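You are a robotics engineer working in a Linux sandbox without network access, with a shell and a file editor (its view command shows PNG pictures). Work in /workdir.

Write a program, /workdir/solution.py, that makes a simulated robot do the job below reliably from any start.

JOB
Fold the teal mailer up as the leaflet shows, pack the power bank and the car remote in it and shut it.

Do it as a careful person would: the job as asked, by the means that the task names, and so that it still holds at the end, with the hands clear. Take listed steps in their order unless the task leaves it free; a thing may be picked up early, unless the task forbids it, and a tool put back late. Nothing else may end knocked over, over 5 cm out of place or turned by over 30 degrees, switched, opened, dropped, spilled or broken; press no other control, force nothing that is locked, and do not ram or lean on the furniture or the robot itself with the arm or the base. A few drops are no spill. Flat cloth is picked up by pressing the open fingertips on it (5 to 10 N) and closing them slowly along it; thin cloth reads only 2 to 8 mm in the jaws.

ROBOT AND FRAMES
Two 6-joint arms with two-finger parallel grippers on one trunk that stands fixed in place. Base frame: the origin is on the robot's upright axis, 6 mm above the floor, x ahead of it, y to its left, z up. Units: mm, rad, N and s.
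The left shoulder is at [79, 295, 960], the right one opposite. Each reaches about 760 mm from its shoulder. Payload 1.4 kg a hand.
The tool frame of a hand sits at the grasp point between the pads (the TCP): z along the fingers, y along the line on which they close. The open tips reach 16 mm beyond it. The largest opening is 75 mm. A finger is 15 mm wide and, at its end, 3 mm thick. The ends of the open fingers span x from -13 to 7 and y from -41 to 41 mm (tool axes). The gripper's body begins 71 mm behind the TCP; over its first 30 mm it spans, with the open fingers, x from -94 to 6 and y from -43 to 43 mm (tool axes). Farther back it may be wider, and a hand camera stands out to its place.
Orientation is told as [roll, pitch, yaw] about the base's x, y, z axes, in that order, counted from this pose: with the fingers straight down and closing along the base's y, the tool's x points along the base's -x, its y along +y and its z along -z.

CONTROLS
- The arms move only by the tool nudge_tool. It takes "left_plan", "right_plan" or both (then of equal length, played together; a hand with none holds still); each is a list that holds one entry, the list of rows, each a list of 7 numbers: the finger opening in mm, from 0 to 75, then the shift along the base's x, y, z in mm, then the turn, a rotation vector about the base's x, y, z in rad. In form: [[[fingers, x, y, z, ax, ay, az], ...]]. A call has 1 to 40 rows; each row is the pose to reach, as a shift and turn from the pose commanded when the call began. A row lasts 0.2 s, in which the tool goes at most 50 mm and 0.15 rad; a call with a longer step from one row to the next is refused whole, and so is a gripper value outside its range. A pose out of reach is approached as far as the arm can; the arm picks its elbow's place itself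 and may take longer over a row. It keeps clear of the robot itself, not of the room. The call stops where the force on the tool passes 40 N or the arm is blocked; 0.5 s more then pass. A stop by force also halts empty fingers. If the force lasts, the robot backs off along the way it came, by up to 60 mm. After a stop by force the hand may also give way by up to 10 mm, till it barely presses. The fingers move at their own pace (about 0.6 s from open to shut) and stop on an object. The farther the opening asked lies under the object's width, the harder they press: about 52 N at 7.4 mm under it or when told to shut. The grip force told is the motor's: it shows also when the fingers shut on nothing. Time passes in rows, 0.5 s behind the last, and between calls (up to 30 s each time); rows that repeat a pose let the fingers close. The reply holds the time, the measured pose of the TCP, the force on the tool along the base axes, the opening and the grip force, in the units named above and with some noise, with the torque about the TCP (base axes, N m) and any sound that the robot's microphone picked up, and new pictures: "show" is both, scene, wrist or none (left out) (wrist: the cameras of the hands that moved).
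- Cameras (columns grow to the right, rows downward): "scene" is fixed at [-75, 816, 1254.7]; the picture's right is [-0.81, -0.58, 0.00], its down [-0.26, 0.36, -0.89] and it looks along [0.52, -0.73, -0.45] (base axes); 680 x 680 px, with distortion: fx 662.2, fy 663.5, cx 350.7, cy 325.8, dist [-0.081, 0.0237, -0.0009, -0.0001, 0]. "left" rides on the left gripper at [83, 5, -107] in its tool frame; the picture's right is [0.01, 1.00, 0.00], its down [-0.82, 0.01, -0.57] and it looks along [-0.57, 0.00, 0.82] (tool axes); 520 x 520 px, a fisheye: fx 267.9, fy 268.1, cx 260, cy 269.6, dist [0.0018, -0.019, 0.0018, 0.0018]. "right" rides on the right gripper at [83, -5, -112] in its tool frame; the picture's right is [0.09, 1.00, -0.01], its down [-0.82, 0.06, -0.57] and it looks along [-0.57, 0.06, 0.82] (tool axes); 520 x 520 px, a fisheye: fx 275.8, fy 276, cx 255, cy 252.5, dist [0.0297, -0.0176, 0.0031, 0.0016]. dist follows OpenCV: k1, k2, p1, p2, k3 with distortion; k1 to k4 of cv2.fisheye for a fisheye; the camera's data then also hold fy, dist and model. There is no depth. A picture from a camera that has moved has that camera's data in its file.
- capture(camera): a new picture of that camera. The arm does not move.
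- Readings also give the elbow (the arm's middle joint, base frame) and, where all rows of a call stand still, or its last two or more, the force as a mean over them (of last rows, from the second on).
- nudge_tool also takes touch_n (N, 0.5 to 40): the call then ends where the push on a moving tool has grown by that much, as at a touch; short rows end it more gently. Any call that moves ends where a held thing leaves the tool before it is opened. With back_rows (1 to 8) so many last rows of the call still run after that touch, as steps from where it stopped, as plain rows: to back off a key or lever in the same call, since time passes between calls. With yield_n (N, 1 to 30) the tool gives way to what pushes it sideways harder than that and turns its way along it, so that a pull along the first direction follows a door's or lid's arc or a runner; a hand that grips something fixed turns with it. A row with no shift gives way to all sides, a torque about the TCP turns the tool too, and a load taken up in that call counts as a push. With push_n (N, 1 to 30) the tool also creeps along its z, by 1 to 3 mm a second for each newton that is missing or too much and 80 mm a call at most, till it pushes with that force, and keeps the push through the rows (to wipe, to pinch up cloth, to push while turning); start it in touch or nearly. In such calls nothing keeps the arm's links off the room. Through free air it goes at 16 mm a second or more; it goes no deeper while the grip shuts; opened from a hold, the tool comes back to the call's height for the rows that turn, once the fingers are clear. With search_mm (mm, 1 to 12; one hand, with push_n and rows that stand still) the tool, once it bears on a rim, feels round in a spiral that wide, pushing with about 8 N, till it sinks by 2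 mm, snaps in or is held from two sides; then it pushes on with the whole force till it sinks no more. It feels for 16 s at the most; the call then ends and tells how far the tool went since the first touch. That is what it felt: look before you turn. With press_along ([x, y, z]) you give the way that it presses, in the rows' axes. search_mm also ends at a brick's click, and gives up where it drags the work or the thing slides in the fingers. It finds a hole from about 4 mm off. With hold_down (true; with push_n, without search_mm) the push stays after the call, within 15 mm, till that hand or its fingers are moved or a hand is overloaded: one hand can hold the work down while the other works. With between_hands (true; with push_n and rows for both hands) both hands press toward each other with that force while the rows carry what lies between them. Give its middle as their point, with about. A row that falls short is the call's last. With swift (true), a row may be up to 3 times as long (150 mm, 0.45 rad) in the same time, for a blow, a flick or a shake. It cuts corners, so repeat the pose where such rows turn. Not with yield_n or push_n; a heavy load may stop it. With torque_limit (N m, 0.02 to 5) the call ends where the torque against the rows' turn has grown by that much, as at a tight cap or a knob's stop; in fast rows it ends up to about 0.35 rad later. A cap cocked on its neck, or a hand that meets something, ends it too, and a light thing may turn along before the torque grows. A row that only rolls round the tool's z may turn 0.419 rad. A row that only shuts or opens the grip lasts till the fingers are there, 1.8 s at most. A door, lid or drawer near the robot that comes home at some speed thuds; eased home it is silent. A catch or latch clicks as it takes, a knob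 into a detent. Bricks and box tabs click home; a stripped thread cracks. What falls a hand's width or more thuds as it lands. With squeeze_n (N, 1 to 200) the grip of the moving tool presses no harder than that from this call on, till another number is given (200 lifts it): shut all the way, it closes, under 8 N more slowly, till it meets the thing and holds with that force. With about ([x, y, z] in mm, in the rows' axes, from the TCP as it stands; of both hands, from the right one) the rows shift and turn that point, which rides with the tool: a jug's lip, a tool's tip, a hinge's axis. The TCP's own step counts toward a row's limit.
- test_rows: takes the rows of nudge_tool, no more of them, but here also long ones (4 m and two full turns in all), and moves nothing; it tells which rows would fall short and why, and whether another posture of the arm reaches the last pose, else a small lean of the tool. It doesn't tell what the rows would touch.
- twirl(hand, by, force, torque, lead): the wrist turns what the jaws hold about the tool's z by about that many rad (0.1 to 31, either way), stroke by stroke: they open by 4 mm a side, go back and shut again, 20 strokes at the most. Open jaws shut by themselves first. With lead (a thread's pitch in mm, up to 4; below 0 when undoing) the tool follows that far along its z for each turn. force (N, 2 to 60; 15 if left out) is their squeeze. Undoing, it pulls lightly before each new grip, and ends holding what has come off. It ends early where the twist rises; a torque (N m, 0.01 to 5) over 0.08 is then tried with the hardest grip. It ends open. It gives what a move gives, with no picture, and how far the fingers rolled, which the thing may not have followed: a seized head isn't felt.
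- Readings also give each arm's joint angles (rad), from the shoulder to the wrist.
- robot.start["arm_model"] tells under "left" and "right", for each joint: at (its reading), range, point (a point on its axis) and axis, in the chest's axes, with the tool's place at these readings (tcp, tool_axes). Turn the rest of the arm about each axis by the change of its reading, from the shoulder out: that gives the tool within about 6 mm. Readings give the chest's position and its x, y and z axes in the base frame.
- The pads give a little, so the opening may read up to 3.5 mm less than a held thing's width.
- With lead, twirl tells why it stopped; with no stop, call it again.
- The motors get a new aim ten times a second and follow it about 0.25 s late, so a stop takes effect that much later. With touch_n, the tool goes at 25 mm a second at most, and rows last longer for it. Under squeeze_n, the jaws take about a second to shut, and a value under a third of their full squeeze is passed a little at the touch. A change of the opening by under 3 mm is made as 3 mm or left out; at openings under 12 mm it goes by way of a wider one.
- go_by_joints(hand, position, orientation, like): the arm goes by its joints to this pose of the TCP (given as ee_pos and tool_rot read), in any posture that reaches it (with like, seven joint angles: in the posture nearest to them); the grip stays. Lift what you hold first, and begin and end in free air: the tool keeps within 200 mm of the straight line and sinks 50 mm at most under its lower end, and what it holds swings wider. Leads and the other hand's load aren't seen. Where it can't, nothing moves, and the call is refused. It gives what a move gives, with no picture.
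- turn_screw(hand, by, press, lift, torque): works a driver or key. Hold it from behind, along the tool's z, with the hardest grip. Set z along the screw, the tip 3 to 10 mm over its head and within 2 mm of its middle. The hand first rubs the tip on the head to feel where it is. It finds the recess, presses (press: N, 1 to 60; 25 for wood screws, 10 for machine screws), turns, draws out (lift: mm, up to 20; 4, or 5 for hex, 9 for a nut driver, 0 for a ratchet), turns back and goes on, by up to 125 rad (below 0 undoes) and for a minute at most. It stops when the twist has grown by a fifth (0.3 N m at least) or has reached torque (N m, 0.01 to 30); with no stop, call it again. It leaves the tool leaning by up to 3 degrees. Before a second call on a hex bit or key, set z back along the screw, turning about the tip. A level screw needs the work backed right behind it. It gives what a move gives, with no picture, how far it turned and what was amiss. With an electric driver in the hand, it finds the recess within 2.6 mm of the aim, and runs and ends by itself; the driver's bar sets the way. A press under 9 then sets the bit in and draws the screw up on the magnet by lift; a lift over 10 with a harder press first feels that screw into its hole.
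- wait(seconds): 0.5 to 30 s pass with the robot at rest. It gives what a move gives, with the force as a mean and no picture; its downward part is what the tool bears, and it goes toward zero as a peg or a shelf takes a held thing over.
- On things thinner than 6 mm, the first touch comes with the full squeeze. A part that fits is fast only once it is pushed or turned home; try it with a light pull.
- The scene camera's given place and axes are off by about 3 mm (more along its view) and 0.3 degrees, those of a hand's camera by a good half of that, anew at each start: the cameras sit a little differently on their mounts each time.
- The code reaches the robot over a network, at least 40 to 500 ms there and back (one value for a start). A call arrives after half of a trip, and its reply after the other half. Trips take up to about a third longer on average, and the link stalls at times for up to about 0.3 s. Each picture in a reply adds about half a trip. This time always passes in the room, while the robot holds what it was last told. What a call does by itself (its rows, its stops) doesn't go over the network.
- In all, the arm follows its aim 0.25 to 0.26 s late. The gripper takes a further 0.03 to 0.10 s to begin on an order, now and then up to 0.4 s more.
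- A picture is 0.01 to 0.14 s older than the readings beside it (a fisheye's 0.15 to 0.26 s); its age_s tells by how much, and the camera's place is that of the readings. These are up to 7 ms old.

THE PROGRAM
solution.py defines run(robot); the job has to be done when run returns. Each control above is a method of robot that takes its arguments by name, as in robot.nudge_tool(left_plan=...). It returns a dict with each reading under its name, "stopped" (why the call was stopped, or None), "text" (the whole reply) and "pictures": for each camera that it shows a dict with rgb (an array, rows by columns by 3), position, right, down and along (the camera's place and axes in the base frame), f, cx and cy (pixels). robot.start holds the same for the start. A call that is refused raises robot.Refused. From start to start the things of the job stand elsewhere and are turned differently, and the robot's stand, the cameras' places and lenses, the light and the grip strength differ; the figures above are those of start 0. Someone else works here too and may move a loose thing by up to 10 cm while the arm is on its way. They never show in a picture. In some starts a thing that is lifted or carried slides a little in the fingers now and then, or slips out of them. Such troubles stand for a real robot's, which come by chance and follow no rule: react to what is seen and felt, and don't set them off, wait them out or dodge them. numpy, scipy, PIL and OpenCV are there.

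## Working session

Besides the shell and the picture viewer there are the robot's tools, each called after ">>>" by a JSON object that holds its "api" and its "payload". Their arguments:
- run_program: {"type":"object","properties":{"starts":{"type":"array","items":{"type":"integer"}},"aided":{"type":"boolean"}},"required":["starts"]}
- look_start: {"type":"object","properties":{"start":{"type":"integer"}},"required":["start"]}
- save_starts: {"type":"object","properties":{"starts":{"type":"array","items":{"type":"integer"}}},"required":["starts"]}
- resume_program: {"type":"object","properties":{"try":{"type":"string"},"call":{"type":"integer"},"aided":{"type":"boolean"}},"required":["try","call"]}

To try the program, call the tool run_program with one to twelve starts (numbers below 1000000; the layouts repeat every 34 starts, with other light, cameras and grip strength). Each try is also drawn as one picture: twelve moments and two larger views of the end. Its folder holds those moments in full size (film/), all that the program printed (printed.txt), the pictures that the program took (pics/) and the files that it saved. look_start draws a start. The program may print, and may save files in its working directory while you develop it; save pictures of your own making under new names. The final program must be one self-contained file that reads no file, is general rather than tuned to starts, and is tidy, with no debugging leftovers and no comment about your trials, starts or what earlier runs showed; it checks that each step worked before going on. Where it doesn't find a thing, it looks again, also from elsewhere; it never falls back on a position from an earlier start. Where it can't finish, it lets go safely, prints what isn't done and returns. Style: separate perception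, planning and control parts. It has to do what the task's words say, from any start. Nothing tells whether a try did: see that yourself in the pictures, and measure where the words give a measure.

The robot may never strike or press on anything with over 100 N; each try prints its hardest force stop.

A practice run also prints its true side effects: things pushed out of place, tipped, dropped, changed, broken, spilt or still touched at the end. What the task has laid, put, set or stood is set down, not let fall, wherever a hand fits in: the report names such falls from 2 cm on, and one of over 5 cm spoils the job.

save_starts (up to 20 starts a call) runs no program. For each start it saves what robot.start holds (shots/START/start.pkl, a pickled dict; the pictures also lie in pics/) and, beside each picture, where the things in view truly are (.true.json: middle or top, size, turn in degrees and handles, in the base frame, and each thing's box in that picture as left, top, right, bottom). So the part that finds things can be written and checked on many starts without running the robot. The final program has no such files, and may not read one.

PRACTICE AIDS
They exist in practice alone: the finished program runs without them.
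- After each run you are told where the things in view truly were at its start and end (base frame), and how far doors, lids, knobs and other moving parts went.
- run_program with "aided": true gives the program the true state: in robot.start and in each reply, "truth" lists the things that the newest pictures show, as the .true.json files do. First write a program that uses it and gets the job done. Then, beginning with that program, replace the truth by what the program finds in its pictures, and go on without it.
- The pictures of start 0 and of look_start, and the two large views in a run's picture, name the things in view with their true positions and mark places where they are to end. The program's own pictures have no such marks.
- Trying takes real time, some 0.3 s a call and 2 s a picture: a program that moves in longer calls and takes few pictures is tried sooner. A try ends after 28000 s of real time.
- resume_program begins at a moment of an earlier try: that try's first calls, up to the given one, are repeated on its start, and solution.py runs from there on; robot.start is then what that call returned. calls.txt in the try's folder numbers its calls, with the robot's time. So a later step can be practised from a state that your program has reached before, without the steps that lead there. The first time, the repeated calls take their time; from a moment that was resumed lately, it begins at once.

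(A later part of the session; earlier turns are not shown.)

```bash
cd /workdir && cat dev/ctl.py
```

```text
import re
from collections import namedtuple

import cv2
import numpy as np

LEFT, RIGHT = 'left', 'right'
HANDS = (LEFT, RIGHT)


# ---------------------------------------------------------------- geometry

def rotation(vector):
    return cv2.Rodrigues(np.asarray(vector, float))[0]


def rotvec(matrix):
    axis = np.array([matrix[2, 1] - matrix[1, 2], matrix[0, 2] - matrix[2, 0], matrix[1, 0] - matrix[0, 1]]) / 2
    sine, cosine = np.linalg.norm(axis), (np.trace(matrix) - 1) / 2
    if cosine < -0.99:
        return cv2.Rodrigues(np.ascontiguousarray(matrix))[0].ravel()
    return axis * (np.arctan2(sine, cosine) / sine if sine > 1e-9 else 1.0)


def rx(degrees):
    return rotation([np.radians(degrees), 0, 0])


def ry(degrees):
    return rotation([0, np.radians(degrees), 0])


def rz(degrees):
    return rotation([0, 0, np.radians(degrees)])


def sin(degrees):
    return np.sin(np.radians(degrees))


def cos(degrees):
    return np.cos(np.radians(degrees))


def wrap(degrees, period=360):
    return (degrees + period / 2) % period - period / 2


def pose(turn=np.eye(3), place=(0, 0, 0)):
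    matrix = np.eye(4)
    matrix[:3, :3], matrix[:3, 3] = turn, place
    return matrix


def inverse(matrix):
    return pose(matrix[:3, :3].T, -matrix[:3, :3].T @ matrix[:3, 3])


def apply(matrix, points):
    return np.asarray(points, float) @ matrix[:3, :3].T + matrix[:3, 3]


def difference(to, start):
    """Shift and rotation vector, in the common axes, that lead from one pose to another."""
    return np.r_[to[:3, 3] - start[:3, 3], rotvec(to[:3, :3] @ start[:3, :3].T)]


def displaced(start, step):
    return pose(rotation(step[3:]) @ start[:3, :3], start[:3, 3] + step[:3])


def leaning(azimuth, lean=0, spin=0):
    """Tool axes of a hand that leans toward an azimuth; without spin its camera is on that side."""
    return rz(azimuth) @ ry(lean) @ rz(spin) @ np.diag([1.0, -1.0, -1.0])


# ---------------------------------------------------------------- control

class Halted(Exception):
    """A move could not be planned or did not run to its end."""


Way = namedtuple('Way', 'pose opening force', defaults=(None, None))


class Arm:
    """Kinematics of one arm, with the joint offsets that separate its true pose from the one it reads."""

    JOINTS = [0, 1, 3, 4, 5, 6]
    STIFFNESS = np.array([400, 400, 400, 14, 14, 10]) * 1e3

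    def __init__(self, model, chest):
        self.zero = np.array(model['at'])[self.JOINTS]
        self.limits = np.array(model['range'])[self.JOINTS]
        self.points = np.array(model['point'])[self.JOINTS] + chest
        axes = np.array(model['axis'])[self.JOINTS]
        self.axes = axes / np.linalg.norm(axes, axis=1, keepdims=True)
        u, _, v = np.linalg.svd(np.array(model['tool_axes']).T)
        self.tool = pose(u @ v, np.array(model['tcp']) + chest)
        self.errors = np.zeros(15)

    def deviation(self, joints, errors=None):
        """True minus read joint angles: six offsets, and the sag of the three joints that carry the weight."""
        errors = self.errors if errors is None else errors
        upper, fore, hand = np.cumsum(joints[1:4])
        levers = np.sin([upper, fore - 0.24, hand]) * [1, 0.8, 0.3 * np.sin(joints[4])]
        return errors[:6] + np.r_[0, errors[6:9] * np.cumsum(levers[::-1])[::-1] * [0.5, 1, 3], 0, 0]

    def mounting(self, errors=None):
        """The transform from the arm's nominal place to its true one."""
        shoulder = pose(place=self.points[0])
        return displaced(shoulder, (self.errors if errors is None else errors)[9:15]) @ inverse(shoulder)

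    def forward(self, joints):
        """Tool pose and Jacobian."""
        link, points, axes = np.eye(4), [], []
        for point, axis, angle in zip(self.points, self.axes, joints - self.zero):
            points.append(apply(link, point))
            axes.append(link[:3, :3] @ axis)
            turn = rotation(axis * angle)
            link = link @ pose(turn, point - turn @ point)
        tool, axes = link @ self.tool, np.array(axes)
        return tool, np.vstack([np.cross(axes, tool[:3, 3] - points).T, axes.T])

    def solve(self, goal, joints):
        """Joint angles for a pose, or None."""
        weight = np.array([1, 1, 1, 200, 200, 200.0])
        for _ in range(50):
            tool, jacobian = self.forward(joints)
            error, jacobian = difference(goal, tool) * weight, jacobian * weight[:, None]
            if np.linalg.norm(error) < 0.03:
                return joints
            step = np.linalg.solve(jacobian.T @ jacobian + 10 * np.eye(6), jacobian.T @ error)
            joints = np.clip(joints + step * min(1, 0.4 / np.abs(step).max()), *(self.limits + [-0.15, 0.15]).T)
        return None

    def true_pose(self, joints, errors=None):
        return self.mounting(errors) @ self.forward(joints + self.deviation(joints, errors))[0]

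    def command(self, way, joints, margin=0.0):
        """The pose to order, and its joint angles, so that the tool truly stands there and exerts the force."""
        true = self.solve(inverse(self.mounting()) @ way.pose, joints + self.deviation(joints))
        if true is not None:
            joints = true - self.deviation(true - self.deviation(true))
            if way.force is not None:
                joints = joints + self.forward(true)[1].T @ way.force / self.STIFFNESS
            if (joints > self.limits[:, 0] + margin).all() and (joints < self.limits[:, 1] - margin).all():
                return self.forward(joints)[0], joints
        raise Halted('out of reach: %s %s' % (way.pose[:3, 3].round(), joints.round(2)))


class Rig:
    """Moves the hands along ways given as true poses in the base frame."""

    def __init__(self, robot, model=None):
        self.robot, self.reply = robot, robot.start
        chest = np.array([0, 0, round(robot.start['chest position'][2])])
        self.arms = {hand: Arm((model or robot.start['arm_model'])[hand], chest) for hand in HANDS}
        self.ordered = {hand: self.read_pose(hand) for hand in HANDS}
        self.jaws = {hand: min(75.0, self.opening(hand)) for hand in HANDS}

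    def read_pose(self, hand):
        roll, pitch, yaw = np.degrees(self.reply[hand + '_tool_rot'])
        return pose(rz(yaw) @ ry(pitch) @ rx(roll) @ leaning(180), self.reply[hand + '_ee_pos'])

    def joints(self, hand):
        """The joint angles, refined by the tool's pose, which reads more steadily."""
        rough = np.array(self.reply[hand + '_joint angles'])[Arm.JOINTS]
        exact = self.arms[hand].solve(self.read_pose(hand), rough)
        return rough if exact is None else exact

    def true_pose(self, hand):
        return self.arms[hand].true_pose(self.joints(hand))

    def opening(self, hand):
        return max(0.0, self.reply[hand + '_opening'])

    def reaches(self, hand, ways, margin=0.05):
        joints = np.array([0.5 if hand == LEFT else -0.5, 0.8, 1.3, 0.8, 1.57, 0])
        try:
            for way in ways:
                joints = self.arms[hand].command(way, joints, margin)[1]
        except Halted:
            return False
        return True

    def rows(self, plans, speed, turn):
        """Poses and openings, row by row; the hands pass their n-th ways together."""
        rows = {hand: [(self.ordered[hand], self.jaws[hand])] for hand in plans}
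        joints = {hand: self.joints(hand) for hand in plans}
        for index in range(max(map(len, plans.values()))):
            legs, count = {}, 1
            for hand, ways in plans.items():
                way, (start, opening) = ways[min(index, len(ways) - 1)], rows[hand][-1]
                goal, joints[hand] = self.arms[hand].command(way, joints[hand])
                step = difference(goal, start)
                legs[hand] = start, step, opening, 0 if way.opening is None else way.opening - opening
                count = max(count, np.linalg.norm(step[:3]) / speed, np.linalg.norm(step[3:]) / turn)
            for part in np.linspace(0, 1, int(np.ceil(count)) + 1)[1:]:
                for hand, (start, step, opening, wider) in legs.items():
                    rows[hand].append((displaced(start, step * part), np.clip(opening + wider * part, 0, 75)))
        return {hand: rows[hand][1:] for hand in plans}

    def run(self, plans, speed=30, turn=0.12, dwell=0, carrying=False, **options):
        """Follow a list of ways for each hand, at `speed` mm and `turn` rad a row, then stand for `dwell` rows."""
        rows = {hand: some + some[-1:] * dwell for hand, some in self.rows(plans, speed, turn).items()}
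        stops = 0
        while any(rows.values()):
            part = {hand: some[:40] for hand, some in rows.items()}
            orders = {hand + '_plan': [[[float(opening), *difference(goal, self.ordered[hand]).tolist()]
                                        for goal, opening in some]] for hand, some in part.items()}
            self.reply = self.robot.nudge_tool(**orders, **options)
            options = {}
            for hand, some in part.items():
                self.ordered[hand], self.jaws[hand] = some[-1]
            trouble = self.reply['stopped'] or next(
                (key + ' ' + str(told) for key, told in self.reply.items() if 'out of reach' in key), None)
            if not trouble:
                rows = {hand: some[40:] for hand, some in rows.items()}
                continue
            row = re.search(r'row (\d+)', trouble)
            rows = {hand: rows.get(hand, [])[int(row[1]) - 1 if row else 40:] or [(self.ordered[hand], self.jaws[hand])]
                    for hand in HANDS}
            self.ordered = {hand: self.read_pose(hand) for hand in HANDS}
            stops += 1
            if 'left the tool' not in trouble or carrying or stops > 6:
                raise Halted(trouble)
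            rows = {hand: self.rejoined(hand, some) for hand, some in rows.items()}
            rows = {hand: some + some[-1:] * (max(map(len, rows.values())) - len(some)) for hand, some in rows.items()}

    def rejoined(self, hand, rows):
        """The rows, led in from where the hand was stopped."""
        step = difference(rows[0][0], self.ordered[hand])
        return [(displaced(self.ordered[hand], step * part), rows[0][1]) for part in (1 / 3, 2 / 3)] + rows

    def move(self, hand, *ways, **options):
        self.run({hand: ways}, **options)


def tip(y=0.0, x=1.7):
    """A point on the end of the fingers, in the tool frame."""
    return np.array([x, y, 16.0])


class Frame:
    """The mailer's axes for planning; with side -1 they are mirrored in x and the hands change places."""

    def __init__(self, place, side=1):
        self.place, self.side = place, side
        self.left, self.right = HANDS[::side]
        self.axes = place[:3, :3] @ np.diag([side, 1, 1])

    def way(self, point, turn, on=tip(), opening=None, force=None):
        """The way that puts the tool's point `on` at `point`."""
        tcp = self.axes @ (np.asarray(point, float) - turn @ on) + self.place[:3, 3]
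        if force is not None:
            force = self.axes @ np.asarray(force, float)
            force = np.r_[force, np.cross(self.axes @ turn @ on, force)]
        return Way(pose(self.axes @ turn @ np.diag([1, self.side, 1]), tcp), opening, force)

    def locate(self, tool, on=tip()):
        return self.axes.T @ (apply(tool, on * [1, self.side, 1]) - self.place[:3, 3])
```

```bash
cd /workdir && cat dev/steps.py && cat dev/exp52.py && cat dev/dbg.py && cat show.sh && cat dev/mock.py
```

```text
from ctl import *
DOWN=np.array([0,0,-1.]); UP=-DOWN
def home(g,h):
    s=1 if h==LEFT else -1
    return Way(pose(leaning(180),[330,s*340,g.z+190]))
def drag(g,goal,yaw):
    hub=np.array([0,15,0.]); B=Frame(pose(place=[0,0,g.z]))
    for k in range(8):
        M=g.place(); now=np.degrees(np.arctan2(M[1,0],M[0,0]))
        a=apply(M,hub)*[1,1,0]; d=(np.r_[goal,0]+rz(yaw)@hub)-a; t=wrap(yaw-now)
        if abs(t)<5 and np.linalg.norm(d)<15: return
        t=np.clip(t/.8,-60,60); d=d/.8; d*=min(1,80/np.linalg.norm(d))
        P={}
        for h,s in zip(HANDS,(1,-1)):
            R=leaning(s*135,25); on=tip(0,7)
            ps=[a+d*u+rz(t*(u-.5))@[0,s*88,0] for u in np.linspace(0,1,7)]
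            vs=np.gradient(ps,axis=0); vs/=np.linalg.norm(vs,axis=1,keepdims=True)+1
            P[h]=[B.way(ps[0]+UP*40,R,on,0),B.way(ps[0]+UP*8,R,on)],[B.way(ps[0],R,on,force=DOWN*11)]+[B.way(p,R,on,force=DOWN*11+v*7) for p,v in zip(ps,vs)],[B.way(ps[-1],R,on,force=DOWN*5),B.way(ps[-1]+UP*10,R,on),B.way(ps[-1]+UP*40,R,on)]
        for i,v in enumerate((30,8)): g.run({h:P[h][i] for h in HANDS},speed=v,tag='drag' if i==1 else None)
        up={}
        for h in HANDS:
            T=g.true_pose(h); up[h]=[Way(displaced(T,np.r_[UP*z,0,0,0])) for z in (1,12,45)]
        g.run(up,speed=15,tag=' up')
def scoop(g,h,edge,out,side,width=58,roll=35,lean=8,press=25,sq=10,r0=-2.8,turn=.13,gap=4,behind=13,angles={}):
    """edge: point on the free edge; out: azimuth away from the blank; side: azimuth of the camera"""
    o=rz(out)@[1,0,0]; ax=np.cross(o,UP); V=lambda a:rotation(ax*np.radians(a))@leaning(side,lean)
    sa=-np.sign(V(0)[:,1]@o); op=width+behind+gap; p=np.array(edge,float)-o*(width+behind+1.5)+UP*1.5
    A=lambda op:tip(sa*(op/2+1.5),7); F=Frame(g.place()); f=DOWN*press-o*3
    g.move(h,F.way(p+UP*60,V(r0),A(op),op),F.way(p+UP*25,V(r0),A(op)),dwell=1,squeeze_n=200); F=g.sight(h,angles)
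    g.move(h,F.way(p+UP*4,V(r0),A(op)),F.way(p,V(r0),A(op)),F.way(p,V(r0),A(op),force=f),speed=5,tag='press')
    g.move(h,F.way(p,V(r0),A(op-gap-2),op-9,force=f),dwell=3,tag='close')
    p=p+o*3
    g.move(h,F.way(p,V(r0),A(op-11),40,force=f),squeeze_n=sq,dwell=2,tag='squeeze')
    op=g.opening(h)
    g.move(h,*[F.way(p,V(a),A(op),force=f) for a in np.linspace(r0,roll,6)[1:]],turn=turn,tag='  roll')
    T=g.true_pose(h); g.move(h,Way(displaced(T,np.r_[UP*5,0,0,0]),75),squeeze_n=200,dwell=2)
    g.move(h,F.way(p+UP*50,V(roll),A(op)),F.way(p+UP*60,V(0),A(op)),tag='  up')
    return F
def flatten(g,F,h,p):
    R=leaning(180,5); p=np.array(p,float)
    g.move(h,F.way(p+UP*60,R,opening=0),F.way(p+UP*30,R),F.way(p,R),F.way(p,R),F.way(p,R),F.way(p+UP*40,R),speed=15)
def rise(g,h,z=45,opening=None,**k):
    T=g.true_pose(h); g.move(h,*[Way(displaced(T,np.r_[UP*q,0,0,0]),opening) for q in (1,12,z)],speed=20,**k)
def hold_way(F,lean=45,out=0,op=None,force=None,wall=84,x=-40,z=32):
    R=rx(90-wall)@leaning(180,lean)
    return F.way(np.array([x,-52.5-z*cos(wall),z])+rx(90-wall)@[-.3*out,0,out],R,opening=op,force=force)
def grip_front(g,F,lean=45,wall=84):
    h=F.left
    g.move(h,hold_way(F,lean,100,40,wall=wall),hold_way(F,lean,45,wall=wall),squeeze_n=200)
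    g.move(h,hold_way(F,lean,0,wall=wall),speed=15,dwell=1)
    g.move(h,hold_way(F,lean,0,0,wall=wall),dwell=2,tag='grip')
def ear_way(F,s,a,psi,r=38,z=16,n=0,y0=54):
    """s=+1 back ear, -1 front ear"""
    e=np.array([cos(a),-s*sin(a),0]); t=np.array([-sin(a),-s*cos(a),0])
    return F.way(np.array([85,s*y0,z])+e*r-t*5,leaning(psi,50,-90),opening=0,force=t*n)
def back_ear(g,F):
    h=F.right; W=lambda x,y,psi,z:F.way([x,y,z],leaning(psi,50,-90),opening=0)
    g.move(h,W(200,100,-10,110),W(165,100,-10,55),ear_way(F,1,-60,-8,46))
    g.move(h,*[ear_way(F,1,a,p,r,n=n) for a,p,r,n in ((-30,-5,38,0),(0,-10,38,0),(20,-15,38,1),(45,-25,38,2),(70,-35,38,2),(90,-40,38,2),(115,-45,36,2),(140,-45,34,2),(160,-45,34,2))],speed=12,tag='b160')
    g.move(h,*[ear_way(F,1,a,-45,34) for a in (130,95,60)],W(150,10,-35,50))
def front_ear(g,F):
    h=F.right; W=lambda x,y,psi,z:F.way([x,y,z],leaning(psi,50,-90),opening=0)
    g.move(h,W(165,-40,-20,40),W(160,-105,-20,30),ear_way(F,-1,-60,-20,48),tag='before')
    g.move(h,*[ear_way(F,-1,a,p,r,n=n) for a,p,r,n in ((-30,-20,40,0),(0,-20,38,1),(20,-20,38,1),(45,-20,38,2),(70,-20,38,2),(90,-15,38,2),(115,-10,36,2),(140,-5,34,2),(155,0,34,2))],speed=12,tag='f160')
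    g.move(h,*[ear_way(F,-1,a,0,34) for a in (130,95,60)],W(170,-20,0,50),tag='out')
def right_back(g,F):
    h=F.right; W=lambda x,y,psi,z:F.way([x,y,z],leaning(psi,50,-90),opening=0)
    g.move(h,W(170,122,-14,75),W(92,122,-14,80),tag='behind')
    g.move(h,W(92,54,-8,80),speed=12,tag='upright')
    g.move(h,W(92,85,-8,80),W(170,85,-8,75),tag='off')
def tilted(F,a,up):
    s=F.side; return Frame(F.place@pose(place=[-88*s,0,up])@pose(ry(-a*s))@pose(place=[88*s,0,0]),s)
def side_way(F,x,z,roll,op,force=None,y=-5,lean=35,jaws=None):
    return F.way([x,y,z],ry(roll)@leaning(270,lean),tip(op/2+1.5,4),op if jaws is None else jaws,force)
def side_hold(F,force=None,x=80,z=24,jaws=0):
    return side_way(Frame(F.place,-F.side),x,z,0,9,force,jaws=jaws)
def side_up(g,F,hold):
    h=F.right; arc=lambda a,r,roll,lean,op=0,n=0:side_way(F,88+r*cos(a)+3*sin(a),r*sin(a)-3*cos(a),roll,op,n*np.array([-sin(a),0,cos(a)]),lean=lean)
    g.run({F.left:[hold(tilted(F,6,4),None)],h:[side_way(F,235,50,48,0,lean=10),side_way(F,230,8,48,0,lean=10)]},tag='tilt')
    g.move(h,side_way(F,192,8,48,0,lean=10),speed=15)
    g.run({F.left:[hold(F,DOWN*6)],h:[arc(15,100,48,10)]},tag='down')
    g.move(h,arc(35,95,48,15,0,1),arc(55,92,45,25,0,1.5),arc(75,90,40,35,0,2),arc(90,90,35,35,0,2),speed=15,tag='up')
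def side_roll(g,F):
    S=lambda *a,**k:side_way(F,*a,**k); h=F.right
    g.move(h,*[S(*w) for w in ((86,76,35,10,[-5,0,-1]),(78,70,35,20,[-6,0,-4]),(73,64,35,28,[-4,0,-8]),(72,59,35,28,[-2,0,-10]))],speed=6,tag='top',dwell=1)
    g.move(h,*[S(*w) for w in ((60,50,28,38,[1,0,-6]),(58,38,15,36,[1,0,-4]),(64,26,3,28,[0,0,-2]),(70,20,-3,22,None))],speed=8,tag='deep')
    g.move(h,S(78,18,-2,10,[0,0,-3],jaws=0),speed=8,tag='pinch',dwell=4)
def lid_way(F,out=0,op=None,x=-67,z=115,force=None):
    R=leaning(180,70); return F.way(np.array([x,52.5,z])-R[:,2]*out,R,opening=op,force=force)
def wing_way(F,a,psi,r=38,n=0):
    e=np.array([cos(a),-sin(a),0]); t=np.array([-sin(a),-cos(a),0])
    return F.way(np.array([77.5,52.5,112])+e*r-t*5,leaning(psi,65,-90),opening=0,force=t*n)
def wing(g,F):
    h=F.right; W=lambda x,y,psi,z=112:F.way([x,y,z],leaning(psi,65,-90),opening=0)
    g.move(h,W(170,82,-10),wing_way(F,-30,-8))
    g.move(h,*[wing_way(F,*a) for a in ((0,-10,38,1),(20,-15,38,3),(45,-25,38,3),(70,-35,38,3),(90,-40,38,3),(115,-45,36,3),(140,-50,35,3),(160,-55,35,3),(180,-55,35,4))],speed=12,tag='w180',dwell=2)
    g.move(h,*[wing_way(F,a,-45,34) for a in (130,95,60)],W(150,10,-35),tag='wout')
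def tuck_way(F,a,roll,r=42,n=0,x=45):
    e=np.array([0,-sin(a),cos(a)]); t=np.array([0,-cos(a),-sin(a)])
    return F.way(np.array([x,52.5,160])+e*r-t*4,rx(roll)@leaning(0,55),opening=0,force=t*n)
def top_press(g,F):
    h=F.right; T=lambda z,f=0,y=-5:F.way([83,y,z],leaning(270,35),tip(0,7),6,DOWN*f)
    g.move(h,side_way(F,70,70,0,30,y=-30),T(72,y=-15),dwell=2)
    g.move(h,T(61),T(60,10),speed=6,tag='top10'); g.move(h,T(60,18),speed=6,tag='top18'); g.move(h,T(60,25),speed=6,tag='top25')
    g.move(h,T(62),T(80),side_way(F,150,110,30,30,y=-30),tag='out')
def tuck(g,G):
    R=G.right
    g.move(R,G.way([170,0,220],leaning(-10,55),opening=0),tuck_way(G,-15,0,x=130),tuck_way(G,-15,0),tag='tuck0')
    g.move(R,*[tuck_way(G,a,b,n=n) for a,b,n in ((15,0,2),(40,5,4),(65,10,4),(90,20,4),(115,35,4),(140,50,4))],speed=12,tag='tuck140',dwell=1)
    g.move(R,*[tuck_way(G,a,b) for a,b in ((110,35),(80,20),(50,10))],tuck_way(G,50,10,x=170),tag='tout')
import sys; sys.path.insert(0,'/workdir/dev')
from dbg import *
from steps import *
def run(robot):
  g=DRig(robot); L,R=HANDS
  try:
    F=Frame(g.place(),-1); G=Frame(g.place())
    top_press(g,G); top_press(g,F)
    F=Frame(g.place(),-1); G=Frame(g.place())
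    g.move(L,lid_way(G,110,50),lid_way(G,70)); g.move(L,lid_way(G),speed=15); g.move(L,lid_way(G,op=0,force=DOWN*3),dwell=3,tag='lid')
    T=lambda a,r=42,n=0,x=50:G.way(np.array([x,52.5,160])+np.array([0,-sin(a),cos(a)])*r-np.array([0,-cos(a),-sin(a)])*5,leaning(np.interp(a,[0,60,140],[0,-10,-55]),45,np.interp(a,[60,140],[-90,-45])),opening=0,force=np.array([0,-cos(a),-sin(a)])*n)
    g.move(R,G.way([170,0,220],leaning(-10,45,-90),opening=0),T(-10,x=130),T(-10),tag='tuck0')
    g.move(R,*[T(a,n=n) for a,n in ((15,2),(40,4),(65,4),(90,4),(115,4),(140,4))],speed=12,tag='tuck140',dwell=1)
    g.move(R,*[T(a) for a in (110,80,50)],T(50,x=170),tag='tout')
    wing(g,G)
    F=Frame(g.place(),-1); G=Frame(g.place())
    K=lambda x,op,jaws=None:F.way([x,56+op/8,112+(-45-x)*.2],leaning(180,70),tip(op/2+1.5),op if jaws is None else jaws)
    g.move(R,K(-120,35),K(-90,35)); g.move(R,K(-45,35),K(-45,20),speed=12,tag='fork'); g.move(R,K(-45,8,0),dwell=5,squeeze_n=25,tag='pinch')
    g.move(L,lid_way(G,op=30),dwell=2); g.move(L,lid_way(G,90),tag='loff'); F=Frame(g.place(),-1)
    wing(g,F); g.snap(L)
    g.move(R,K(-45,35),dwell=2,squeeze_n=200); g.move(R,K(-90,35),K(-150,35),tag='roff'); g.snap(R,'scene')
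  except Halted as e: g.say('HALT',e)
from see import *
import pickle, glob, os, cam
np.set_printoptions(suppress=True,linewidth=200)
def readlog(d):
    o=[]
    with open(d+'/log.pkl','rb') as f:
        while 1:
            try:o.append(pickle.load(f))
            except EOFError: return o
def short(k): return ''.join(w[0] for w in k.split())
class DRig(Rig):
    def __init__(s,robot):
        start=int(os.getcwd().split('start')[-1]); d,Tt=cam.load(start)
        super().__init__(robot,d['arm_model']); s.f=open('log.txt','w'); s.n=0; s.ang=__import__('collections').defaultdict(lambda:20) if 'mock' in os.getcwd() else {}; s.quiet=False
        s.z=np.mean(Tt['teal mailer']['foot_top_z']); s.m=Tt['teal mailer']; s.start=start
        s.cal=pickle.load(open('/workdir/dev/cal.pkl','rb')).get(start)
        for h in HANDS if s.cal else (): s.arms[h].errors=s.cal[h][:15]
        if robot.start['time']>0:
            for f in sorted(glob.glob('/workdir/runs/*/state.pkl'))[::-1]:
                m=[e for e in pickle.load(open(f,'rb')) if np.abs((np.array(e[0])-s.key())*[[1],[1],[100],[100]]).max()<1]
                if m:
                    e=min(m,key=lambda e:np.abs(np.array(e[0])-s.key()).sum()+(abs(e[6]-robot.start['time']) if len(e)>6 else 0)); s.ordered,s.jaws,s.n=e[1:4]
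                    if len(e)>4: s.m,s.ang=e[4:6]
                    break
            else: s.say('NO STATE')
        s.states=[]; nt=robot.nudge_tool
        class R:
            def nudge_tool(_,**k):
                s.n+=1; r=nt(**k)
                for l in r.get('text','').splitlines():
                    if l.strip() and not re.match(r'(left|right)(_| joints allow)|time|chest|truth',l): s.say('   >',s.n,l[:150])
                return r
            def __getattr__(_,k): return getattr(robot,k)
        s.robot=R(); s.see(s.reply)
    def key(s): return [s.reply[k] for k in ('left_ee_pos','right_ee_pos','left_tool_rot','right_tool_rot')]
    def say(s,*a): print(*a,file=s.f,flush=True)
    def see(s,r):
        for t in r.get('truth',[]):
            if t['name']=='teal mailer': s.m=t
            if 'now' in t: s.ang[short(t['name'][12:])]=t['now']
    def place(s): return pose(rz(s.m['yaw']),[*s.m['centre'][:2],s.z])
    def view(s,h):
        s.n+=1; r=s.robot.capture(camera=h); s.see(r)
        return View(r['pictures'][h],h,s.read_pose(h),s.joints(h),s.opening(h))
    def sight(s,h,angles={},side=1):
        if 'mock' in os.getcwd(): return Frame(s.place(),side)
        v=s.view(h); e=s.cal[h]; c=s.true_pose(h)@v.mount@pose(rotation(e[18:]),e[15:18])
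        try: m=locate_camera(v,inverse(s.place())@c,angles,(12,8,5,3,3,2),(4,4,1.5,.005,.005,.02))[0]
        except NotSeen as e: s.say('not seen',e); return Frame(s.place(),side)
        P=c@inverse(m); t=s.true_pose(h); s.say('  sight',h,(Frame(P).locate(t)-Frame(s.place()).locate(t)).round(1),np.degrees(difference(inverse(s.place())@P,np.eye(4))[3:]).round(1))
        return Frame(P,side)
    def snap(s,*cs):
        for c in cs: s.n+=1; s.see(s.robot.capture(camera=c))
    def run(s,plans,tag=None,**k):
        try: super().run(plans,**k)
        finally:
            s.see(s.reply); s.states.append((s.key(),dict(s.ordered),dict(s.jaws),s.n,s.m,dict(s.ang),s.reply['time'])); pickle.dump(s.states,open('state.pkl','wb'))
            if tag:
                A=s.place()[:3,:3].T; r=s.reply; old=getattr(s,'old',{}); ch={k:v for k,v in s.ang.items() if abs(v-old.get(k,0))>1.5}; s.old={**old,**ch}
                s.say(s.n,tag,*['%s e%s F%s o%.0f/%.0f'%(h[0],(A@(apply(s.true_pose(h),tip())-apply(w[-1].pose,tip()))).round().astype(int),(A@r[h+'_force']).round().astype(int),r[h+'_opening'],r[h+'_grip_force']) for h,w in plans.items()],'|%d %d %d y%d t%d|'%(*s.m['centre'],s.m['yaw'],s.m['tilt']),*['%s=%.0f'%kv for kv in ch.items()])
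#!/usr/bin/env bash
# show.sh [cols size glob]
d=$(ls -d /workdir/runs/* | tail -1); cut -c1-260 $d/log.txt | sed 's/  */ /g; s/\[ /[/g; s/ \]/]/g'
f=$(ls $d/pics/*${3}*.png 2>/dev/null| grep -v /000_); [ -n "$f" ] && python3 /workdir/dev/mont.py ${1:-3} ${2:-450} $f; true
"""python dev/mock.py START [x y yaw]: kinematic dry run of solution.py"""
import sys,os,runpy; sys.path.insert(0,'/workdir/dev')
from ctl import *
import cam
from scipy.spatial.transform import Rotation as Rot
class Mock:
    class Refused(Exception): pass
    def __init__(s,n,at=None):
        d,T=cam.load(n); s.start=dict(d); 
        if at: T['teal mailer']['centre'][:2]=at[:2]; T['teal mailer']['yaw']=at[2]
        s.start['truth']=list(T.values()); s.r=dict(s.start); s.g=Rig(s); s.q={h:s.g.joints(h) for h in HANDS}; s.P=dict(s.g.ordered); s.trace=[]
    def nudge_tool(s,**k):
        s.r=r=dict(s.r); r['stopped']=None; A=dict(s.P); hs=[h for h in HANDS if h+'_plan' in k]
        for i in range(len(k[hs[0]+'_plan'][0])):
            for h in hs:
                row=k[h+'_plan'][0][i]; G=displaced(A[h],np.array(row[1:])); d=difference(G,s.P[h])
                assert np.linalg.norm(d[:3])<=50 and np.linalg.norm(d[3:])<=.15 and 0<=row[0]<=75
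                q=s.g.arms[h].solve(G,s.q[h]); L=s.g.arms[h].limits
                if q is None or (q<L[:,0]).any() or (q>L[:,1]).any(): print('MOCK: row out of reach',h,G[:3,3].round(),q if q is None else q.round(2))
                if q is not None: s.q[h]=q
                s.P[h]=G; r[h+'_ee_pos']=G[:3,3].tolist(); r[h+'_tool_rot']=Rot.from_matrix(G[:3,:3]@leaning(180).T).as_euler('xyz').tolist()
                r[h+'_joint angles']=np.insert(s.q[h],2,0).tolist(); r[h+'_opening']=max(row[0],62) if k.get('squeeze_n',200)<15 and row[0]>20 else row[0]
            r['time']+=.2; s.trace.append((dict(s.P),{h:r[h+'_opening'] for h in HANDS},dict(s.q)))
        r['time']+=.7; return r
    def capture(s,camera): return dict(s.r)
    def wait(s,seconds): return dict(s.r)
    def test_rows(s,**k): return dict(text='')
if __name__=='__main__':
    import glob,pickle
    e=None; a=sys.argv[1]
    if ':' in a:
        d=glob.glob('/workdir/runs/%03d_*'%int(a.split(':')[0]))[0]; n=int(d.split('start')[-1]); e=[e for e in pickle.load(open(d+'/state.pkl','rb')) if e[3]==int(a.split(':')[1])][0]
    else: n=int(a)
    os.makedirs('/tmp/mock_start%d'%n,exist_ok=True); os.chdir('/tmp/mock_start%d'%n)
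    at=list(map(float,sys.argv[2:]))
    if e and len(e)>4 and not at: at=[*e[4]['centre'][:2],e[4]['yaw']]
    m=Mock(n,at)
    if e:
        m.P=dict(e[1])
        for h in HANDS: m.q[h]=m.g.arms[h].solve(m.P[h],m.q[h])
        m.start=m.nudge_tool(**{h+'_plan':[[[e[2][h],0,0,0,0,0,0]]] for h in HANDS}); m.start['time']=0
    runpy.run_path('/workdir/solution.py')['run'](m)
    print('mock ok, %.0f s'%m.r['time'],[l.strip() for l in open('log.txt') if 'HALT' in l],[l[:20] for l in open('log.txt')][-2:])
```

```bash
cd /workdir && cat dev/see.py && cat dev/t1.py && cat dev/cam.py && cat dev/truecal.py
```

```text
from ctl import *
from scipy.ndimage import map_coordinates
from scipy.optimize import least_squares

# ---------------------------------------------------------------- the mailer's shape
# Mailer frame: origin in the middle of the floor's thickness, x to the box's right, y toward the lid.

CARD = 3.0
WALL = 58.0
FRONT, BACK, SIDE = -52.5, 52.5, 88.3
LID, TUCK, TUCK_END, SIDE_END = 110.5, 212.3, 263.5, 210.3

Panel = namedtuple('Panel', 'parent point axis outline')


def panels():
    """Each panel's parent, crease and outline in the flat blank."""
    def whole(half):
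        return half + [(-x, y) for x, y in half[::-1]]

    found = {
        'floor': (None, (0, 0), (1, 0), whole([(SIDE, FRONT), (SIDE, BACK)])),
        'front': ('floor', (0, FRONT), (-1, 0), whole([(3, -101), (7, -103.5), (9.2, -106.6), (10, -110.5), (85, -110.5), (85, FRONT)])),
        'back': ('floor', (0, BACK), (1, 0), whole([(85, BACK), (85, LID)])),
        'lid': ('back', (0, LID), (1, 0), whole([(77.5, LID), (77.5, TUCK)])),
        'tuck': ('lid', (0, TUCK), (1, 0), whole([(72.8, TUCK), (72.8, 243), (71, 251), (67, 257.5), (61, 262), (53, 264)])),
    }
    for name, s in ((LEFT, -1), (RIGHT, 1)):
        for part, parent, crease, outline in (
                ('front ear', 'front', 85, [(85, -108.5), (109, -106.8), (133.5, -92.2), (133.5, -58), (131, -55.5), (85, -55.5)]),
                ('back ear', 'back', 85, [(85, 55.5), (131, 55.5), (133.5, 58), (133.5, 92.2), (109, 106.8), (85, 108.5)]),
                ('outer', 'floor', SIDE, [(SIDE, -54), (146.3, -54), (146.3, 54), (SIDE, 54)]),
                ('top', name + ' outer', 146.3, [(146.3, -50), (153.2, -50), (153.2, 50), (146.3, 50)]),
                ('inner', name + ' top', 153.2, [(153.2, -49.7), (209.2, -46.7), (209.2, 46.7), (153.2, 49.7)]),
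                ('wing', 'lid', 77.5, [(77.5, 112.5), (92, 117.2), (106, 127.6), (117.3, 141.6), (126.2, 156.3), (126.2, 188.6), (77.5, 205.9)])):
            found[name + ' ' + part] = (parent, (s * crease, 0), (0, -s), [(s * x, y) for x, y in outline][::s])
    return {name: Panel(parent, np.r_[point, 0.0], np.r_[axis, 0.0], np.c_[outline, np.zeros(len(outline))])
            for name, (parent, point, axis, outline) in found.items()}


def rim(outline, step, inset=0.0):
    """Points along an outline, with their outward normals."""
    points, normals = [], []
    for a, b in zip(outline, np.roll(outline, -1, axis=0)):
        length = np.linalg.norm(b - a)
        along = (b - a) / length
        if length > 3 * inset:
            for distance in np.linspace(inset, length - inset, int(length / step) + 2):
                points.append(a + along * distance)
                normals.append([along[1], -along[0], 0])
    return np.array(points), np.array(normals)


PANELS = panels()
CONTOURS = {name: rim(panel.outline, 15)[0] for name, panel in PANELS.items()}
EDGES = {name: rim(panel.outline, 5, 2.5) for name, panel in PANELS.items()}


def unfold(angles):
    """Where each panel lies in the mailer frame, for crease angles in degrees."""
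    placed = {None: np.eye(4)}
    for name, panel in PANELS.items():
        turn = rotation(panel.axis * np.radians(angles.get(name, 0)))
        placed[name] = placed[panel.parent] @ pose(turn, panel.point - turn @ panel.point)
    return placed


# ---------------------------------------------------------------- perception

class NotSeen(Exception):
    """The pictures do not show what was looked for."""


def gripper_parts(opening):
    """Corner points of the convex parts of a hand, in its tool frame."""
    finger = np.array([(7, 0, 16), (-4, 0, 16), (7, 3, 16), (-4, 3, 16), (7, 0, -53), (7, 21, -53), (7, 20, -41),
                       (-55, 0, -31), (-55, 14, -31), (-55, 21, -53)], float) + [0, opening / 2, 0]
    body = np.array([(x, y, z) for x in (-98, 8) for y in (-62, 62) for z in (-42, -100)], float)
    return [finger, finger * [1, -1, 1], body]


class View:
    """A hand camera's picture, with what is known about the hand when it was taken."""

    def __init__(self, picture, hand, read, joints, opening):
        self.hand, self.joints, self.lens = hand, joints, picture
        u, _, v = np.linalg.svd(np.array([picture['right'], picture['down'], picture['along']]).T)
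        self.mount = inverse(read) @ pose(u @ v, picture['position'])
        self.rgb = cv2.GaussianBlur(picture['rgb'].astype(np.float32), (0, 0), 0.7)
        red, green, blue = np.moveaxis(self.rgb, 2, 0)
        self.strength = np.clip(green - red, -8, None)
        self.teal = ((green - red) / (green + red + 10) > 0.15) & (blue < 1.25 * green + 3) & (blue > 0.7 * green)
        self.clear = self.unhidden(opening)

    def project(self, points):
        """Pixels of points given in the camera's axes."""
        radius = np.maximum(np.hypot(points[..., 0], points[..., 1]), 1e-9)
        angle = np.arctan2(radius, points[..., 2])
        scale = angle * np.polyval([*self.lens['dist'][::-1], 1], np.minimum(angle, 1.3) ** 2) / radius
        return points[..., :2] * scale[..., None] * [self.lens['f'], self.lens['fy']] + [self.lens['cx'], self.lens['cy']] + 0.7

    def unhidden(self, opening):
        """Mask of the pixels that show neither the hand itself nor the lens's rim."""
        mask = np.zeros(self.teal.shape, np.uint8)
        cv2.circle(mask, (int(self.lens['cx']), int(self.lens['cy'])), int(1.03 * self.lens['f']), 1, -1)
        for part in gripper_parts(opening):
            blend = np.linspace(0, 1, 6)[:, None, None, None]
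            filled = (part[:, None] * blend + part[None] * (1 - blend)).reshape(-1, 3)
            pixels = self.project(apply(inverse(self.mount), filled))
            cv2.fillConvexPoly(mask, cv2.convexHull(pixels.astype(np.int32)), 0)
        return cv2.erode(mask, np.ones((13, 13), np.uint8), borderValue=0) > 0

    @staticmethod
    def sample(image, pixels, order=0):
        return map_coordinates(image, [pixels[..., 1], pixels[..., 0]], order=order)

    def silhouette(self, camera, placed, names=PANELS):
        """Mask of the panels, seen by a camera whose pose is given in the mailer frame."""
        mask = np.zeros(self.teal.shape, np.uint8)
        for name in names:
            pixels = self.project(apply(inverse(camera) @ placed[name], CONTOURS[name]))
            cv2.fillPoly(mask, [np.round(pixels * 8).astype(np.int32)], 1, shift=3)
        return mask > 0

    def match_edges(self, camera, angles, reach, names=PANELS):
        """For each panel: its points on the silhouette, the pixels where the teal ends near them, and the normals there."""
        placed, matches = unfold(angles), {}
        covered = self.silhouette(camera, placed)
        steps = np.arange(-reach - 2.5, reach + 2.51, 0.25)
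        for name in names:
            seen = inverse(camera) @ placed[name]
            points, outward = EDGES[name]
            points = points + [0, 0, np.sign(inverse(seen)[2, 3]) * CARD / 2]
            pixels = self.project(apply(seen, points))
            along = self.project(apply(seen, points + np.cross([0, 0, 1], outward))) - pixels
            normals = along[:, ::-1] * [1, -1] / (np.linalg.norm(along, axis=1, keepdims=True) + 1e-9)
            normals *= np.sign(((self.project(apply(seen, points + outward)) - pixels) * normals).sum(1))[:, None]
            line = pixels[:, None] + normals[:, None] * steps[:, None]
            strength, teal, clear = self.sample(self.strength, line, 1), self.sample(self.teal, line), self.sample(self.clear, line)
            drop = (strength[:, 8:-12] - strength[:, 12:-8]) * (teal & clear)[:, :-20] * (~teal & clear)[:, 20:]
            best = (drop * np.exp(-0.5 * (steps[10:-10] / reach) ** 2)).argmax(1)
            window = np.take_along_axis(strength, best[:, None] + np.arange(21), 1)
            share = (window.mean(1) - window[:, -1]) / np.maximum(window[:, 0] - window[:, -1], 1)
            offset = steps[10:-10][best] + 5.25 * (np.clip(share, 0.2, 0.8) - 0.425)
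            beyond = pixels[:, None] + normals[:, None] * np.array([3, 6, 9, 12])[:, None]
            good = (drop[np.arange(len(best)), best] > 3) & ~self.sample(covered, beyond).any(1) & self.sample(self.clear, pixels)
            matches[name] = points[good], (pixels + normals * offset[:, None])[good], normals[good]
        return matches

    def edge_errors(self, camera, angles, matches):
        placed, seen = unfold(angles), inverse(camera)
        return np.concatenate([((self.project(apply(seen @ placed[name], points)) - pixels) * normals).sum(1)
                               for name, (points, pixels, normals) in matches.items()])

    def ground(self, camera, grid):
        """Pixels of a grid of points, for a camera posed in the same frame."""
        return self.project(apply(inverse(camera), grid))


def robust_step(errors, size, prior, scale):
    """One Gauss-Newton step from zero under a Cauchy loss; gives the step, its information matrix and the residuals."""
    base = errors(np.zeros(size))
    if len(base) < 25:
        raise NotSeen('the outline of the mailer is not in view')
    deviation, pull = prior
    jacobian = np.array([(errors(np.eye(size)[k] * deviation * 1e-3) - base) * 1e3 for k in range(size)]).T
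    step = np.zeros(size)
    for _ in range(8):
        weighted = jacobian.T / (1 + ((base + jacobian @ step) / scale) ** 2) / (2 * scale) ** 2
        information = weighted @ jacobian + np.eye(size)
        step = np.linalg.solve(information, pull / deviation - weighted @ base)
    return step * deviation, information / np.outer(deviation, deviation), base + jacobian @ step


def locate_camera(view, camera, angles, reaches, spread=(30, 30, 30, 0.1, 0.1, 0.1)):
    """The camera's pose in the mailer frame, fitted to the outline, and its covariance."""
    expected = camera
    for reach in reaches:
        prior = np.array(spread), difference(expected, camera)
        matches = view.match_edges(camera, angles, reach)
        step, information, residuals = robust_step(
            lambda change: view.edge_errors(displaced(camera, change), angles, matches), 6, prior, 0.2 * reach)
        camera = displaced(camera, step)
    view.stat = len(residuals), np.median(np.abs(residuals))
    if len(residuals) < 80 or np.median(np.abs(residuals)) > 0.7:
        raise NotSeen('the outline of the mailer does not fit')
    return camera, np.linalg.inv(information)


def find_blank(view, camera, height):
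    """Rough place of the flat blank, by matching its shape to the teal seen on the table's plane."""
    cell, half = 5, 60
    xs, ys = np.arange(-150, 1000, cell), np.arange(-700, 700, cell)
    pixels = view.ground(camera, np.stack(np.meshgrid(xs, ys, [height]), -1)[:, :, 0])
    evidence = (view.sample(view.clear, pixels) * (2.0 * view.sample(view.teal, pixels) - 1)).astype(np.float32)
    best = (0, None)
    for yaw in range(0, 360, 4):
        shape = np.zeros((2 * half + 1,) * 2, np.float32)
        for panel in PANELS.values():
            cv2.fillPoly(shape, [np.round((panel.outline @ rz(yaw).T)[:, :2] / cell + half).astype(np.int32)], 1)
        _, score, _, (column, row) = cv2.minMaxLoc(cv2.matchTemplate(evidence, shape / shape.sum(), cv2.TM_CCORR))
        if score > best[0]:
            best = score, pose(rz(yaw), [xs[column + half], ys[row + half], height])
    if best[0] < 0.35:
        raise NotSeen('no flat teal mailer is in view')
    return best[1]


class Calibration:
    """Joint offsets, camera mounts, the table's height and the blank's places, adjusted to all sightings so far."""

    SPREAD = np.array([0.015] * 3 + [0.05, 0.015, 0.06] + [0.015] * 3 + [6, 4, 3, 0.008, 0.015, 0.01] + [2, 2, 3] + [0.005] * 3)
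    SLACK = np.diag([0.4] * 3 + [0.002] * 3) ** 2

    def __init__(self, arms, height):
        self.arms, self.height = arms, height
        self.errors = {hand: np.zeros(len(self.SPREAD)) for hand in HANDS}
        self.places, self.sightings = [], []

    def camera(self, view, errors=None):
        errors = self.errors[view.hand] if errors is None else errors
        return self.arms[view.hand].true_pose(view.joints, errors) @ view.mount @ pose(rotation(errors[18:]), errors[15:18])

    def place(self, planar, height=None):
        return pose(rz(planar[2]), [planar[0], planar[1], self.height if height is None else height])

    def add(self, view, camera, covariance):
        """Take in a camera pose measured against the blank at its latest place."""
        weight = np.linalg.cholesky(np.linalg.inv(covariance + self.SLACK)).T
        self.sightings.append((view, camera, weight, len(self.places) - 1))
        count = len(self.SPREAD)

        def split(values):
            errors = dict(zip(HANDS, values[:2 * count].reshape(2, -1) * self.SPREAD))
            return errors, values[2 * count], values[2 * count + 1:].reshape(-1, 3)

        def misfit(values):
            errors, height, places = split(values)
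            return np.concatenate([values[:2 * count]] + [
                weight @ difference(inverse(self.place(places[index], height)) @ self.camera(view, errors[view.hand]), camera)
                for view, camera, weight, index in self.sightings])

        start = np.concatenate([self.errors[hand] / self.SPREAD for hand in HANDS] + [[self.height], *self.places])
        solved = least_squares(misfit, start, loss='soft_l1', f_scale=2, x_scale='jac', max_nfev=12)
        self.errors, self.height, places = split(solved.x)
        self.places = list(places)
        for hand in HANDS:
            self.arms[hand].errors = self.errors[hand][:15]
import sys,time; sys.path.insert(0,'/workdir/dev')
from see import *
import pickle,cam
np.set_printoptions(suppress=True,linewidth=200,precision=1)
d=sys.argv[1]; n=int(d.split('start')[-1]); S,T=cam.load(n)
class Rb: start=S
g=Rig(Rb); V=pickle.load(open(d+'/views.pkl','rb'))
C=Calibration(g.arms,740.); ims=[]; fits=[]
print(T['teal mailer'])
for tag,h,pic,read,q,op,*_ in V:
    t=time.time()
    qe=g.arms[h].solve(read,q)
    v=View(pic,h,read,qe,op)
    try:
        if not C.places or tag=='high':
            M=find_blank(v,C.camera(v),C.height); print('rough',M[:3,3],np.degrees(np.arctan2(M[1,0],M[0,0])))
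            if not C.places: C.places.append(np.r_[M[:2,3],np.degrees(np.arctan2(M[1,0],M[0,0]))])
        else: M=C.place(C.places[-1])
        c0=inverse(M)@C.camera(v)
        c,cov=locate_camera(v,c0,{},(24,24,16,12,8,5,3,3,2))
        dd=difference(c,c0); C.add(v,c,cov); fits.append((v,c,cov))
        print(h,tag,'%d %.2f'%v.stat,'move',dd[:3],np.degrees(dd[3:]),'sd',np.sqrt(np.diag(cov))[:3],'%.1fs'%(time.time()-t),C.places[-1],'%.1f'%C.height)
    except NotSeen as e: print(h,tag,e,getattr(v,'stat',0)); c=c0
    im=pic['rgb'].copy(); im[~v.clear]//=2
    for nme in PANELS: cv2.polylines(im,[np.round(v.project(apply(inverse(c),CONTOURS[nme]+[0,0,1.5]))*8).astype(np.int32)],True,(255,0,0),1,cv2.LINE_AA,3)
    ims.append(cv2.resize(im,(260,260),interpolation=cv2.INTER_AREA))
for h in HANDS: print(h,np.degrees(C.errors[h][:9]),C.errors[h][9:12],np.degrees(C.errors[h][12:]))
for v,c,w,i in C.sightings:
    m=inverse(C.place(C.places[i]))@C.camera(v); dd=difference(m,c); print(v.hand,dd[:3],np.degrees(dd[3:]),'tip',apply(m@inverse(v.mount),tip())-apply(c@inverse(v.mount),tip()))
pickle.dump(C,open(d+'/cal.pkl','wb'))
cv2.imwrite('/tmp/a.png',np.vstack([np.hstack(ims[i:i+7]) for i in range(0,28,7)])[...,::-1])
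import numpy as np, cv2, json, pickle
def project(pic,P):
    P=np.asarray(P,float); d=P-np.asarray(pic['position'])
    x=d@np.asarray(pic['right']); y=d@np.asarray(pic['down']); z=d@np.asarray(pic['along'])
    k=pic['dist']
    if pic['model']=='fisheye':
        r=np.hypot(x,y); t=np.arctan2(r,z); t2=t*t
        s=t*(1+t2*(k[0]+t2*(k[1]+t2*(k[2]+t2*k[3]))))/np.maximum(r,1e-9)
        u=x*s; v=y*s
    else:
        z=np.maximum(z,1e-6);a=x/z;b=y/z;r2=a*a+b*b
        g=1+r2*(k[0]+r2*(k[1]+r2*k[4]))
        u=a*g+2*k[2]*a*b+k[3]*(r2+2*a*a); v=b*g+k[2]*(r2+2*b*b)+2*k[3]*a*b
    return np.stack([u*pic['f']+pic['cx'],v*pic['fy']+pic['cy']],-1)
def load(s):
    T={}
    for c in ('scene','left','right'):
        for t in json.load(open(f'/workdir/shots/{s}/pics/000_{c}.true.json'))['things']: T[t['name']]=t
    return pickle.load(open(f'/workdir/shots/{s}/start.pkl','rb')),T
def rect(pic,c,yaw,z,xr=(-240,240),yr=(-140,290),res=0.4):
    X,Y=np.meshgrid(np.arange(xr[0],xr[1],res),np.arange(yr[1],yr[0],-res))
    ca,sa=np.cos(yaw),np.sin(yaw)
    P=np.stack([c[0]+ca*X-sa*Y,c[1]+sa*X+ca*Y,np.full_like(X,z)],-1)
    uv=project(pic,P).astype(np.float32)
    return cv2.remap(pic['rgb'],uv[...,0],uv[...,1],cv2.INTER_CUBIC)
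def ray(pic,uv):
    K=np.array([[pic['f'],0,pic['cx']],[0,pic['fy'],pic['cy']],[0,0,1.]]); uv=np.array(uv,float).reshape(-1,1,2)
    n=(cv2.fisheye.undistortPoints if pic['model']=='fisheye' else cv2.undistortPoints)(uv,K,np.array(pic['dist'],float))[:,0]
    return np.c_[n,np.ones(len(n))]@np.array([pic['right'],pic['down'],pic['along']])
def atz(pic,uv,z):
    d=ray(pic,uv); return pic['position']+d*((z-pic['position'][2])/d[:,2:])
import sys; sys.path.insert(0,'/workdir/dev')
from see import *
import pickle,cam,os
np.set_printoptions(suppress=True,linewidth=220,precision=1)
def truecal(C,M):
    out={}
    for h in HANDS:
        L=[s for s in C.sightings if s[0].hand==h]
        f=lambda p:np.concatenate([p]+[w@difference(inverse(M)@C.camera(v,p*C.SPREAD),c) for v,c,w,_ in L])
        s=least_squares(f,np.zeros(21),loss='soft_l1',f_scale=2); out[h]=s.x*C.SPREAD
        r=np.array([apply(inverse(M)@C.camera(v,out[h])@inverse(v.mount),tip())-apply(c@inverse(v.mount),tip()) for v,c,w,_ in L])
        print(h,round(s.cost),s.x,np.linalg.norm(r,axis=1))
    return out
if __name__=='__main__':
  o={}
  for n in (27,0):
    m=cam.load(n)[1]['teal mailer']; o[n]=truecal(pickle.load(open('runs/027_start%d/cal.pkl'%n,'rb')),pose(rz(m['yaw']),[*m['centre'][:2],np.mean(m['foot_top_z'])]))
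  pickle.dump(o,open('dev/cal.pkl','wb'))
```

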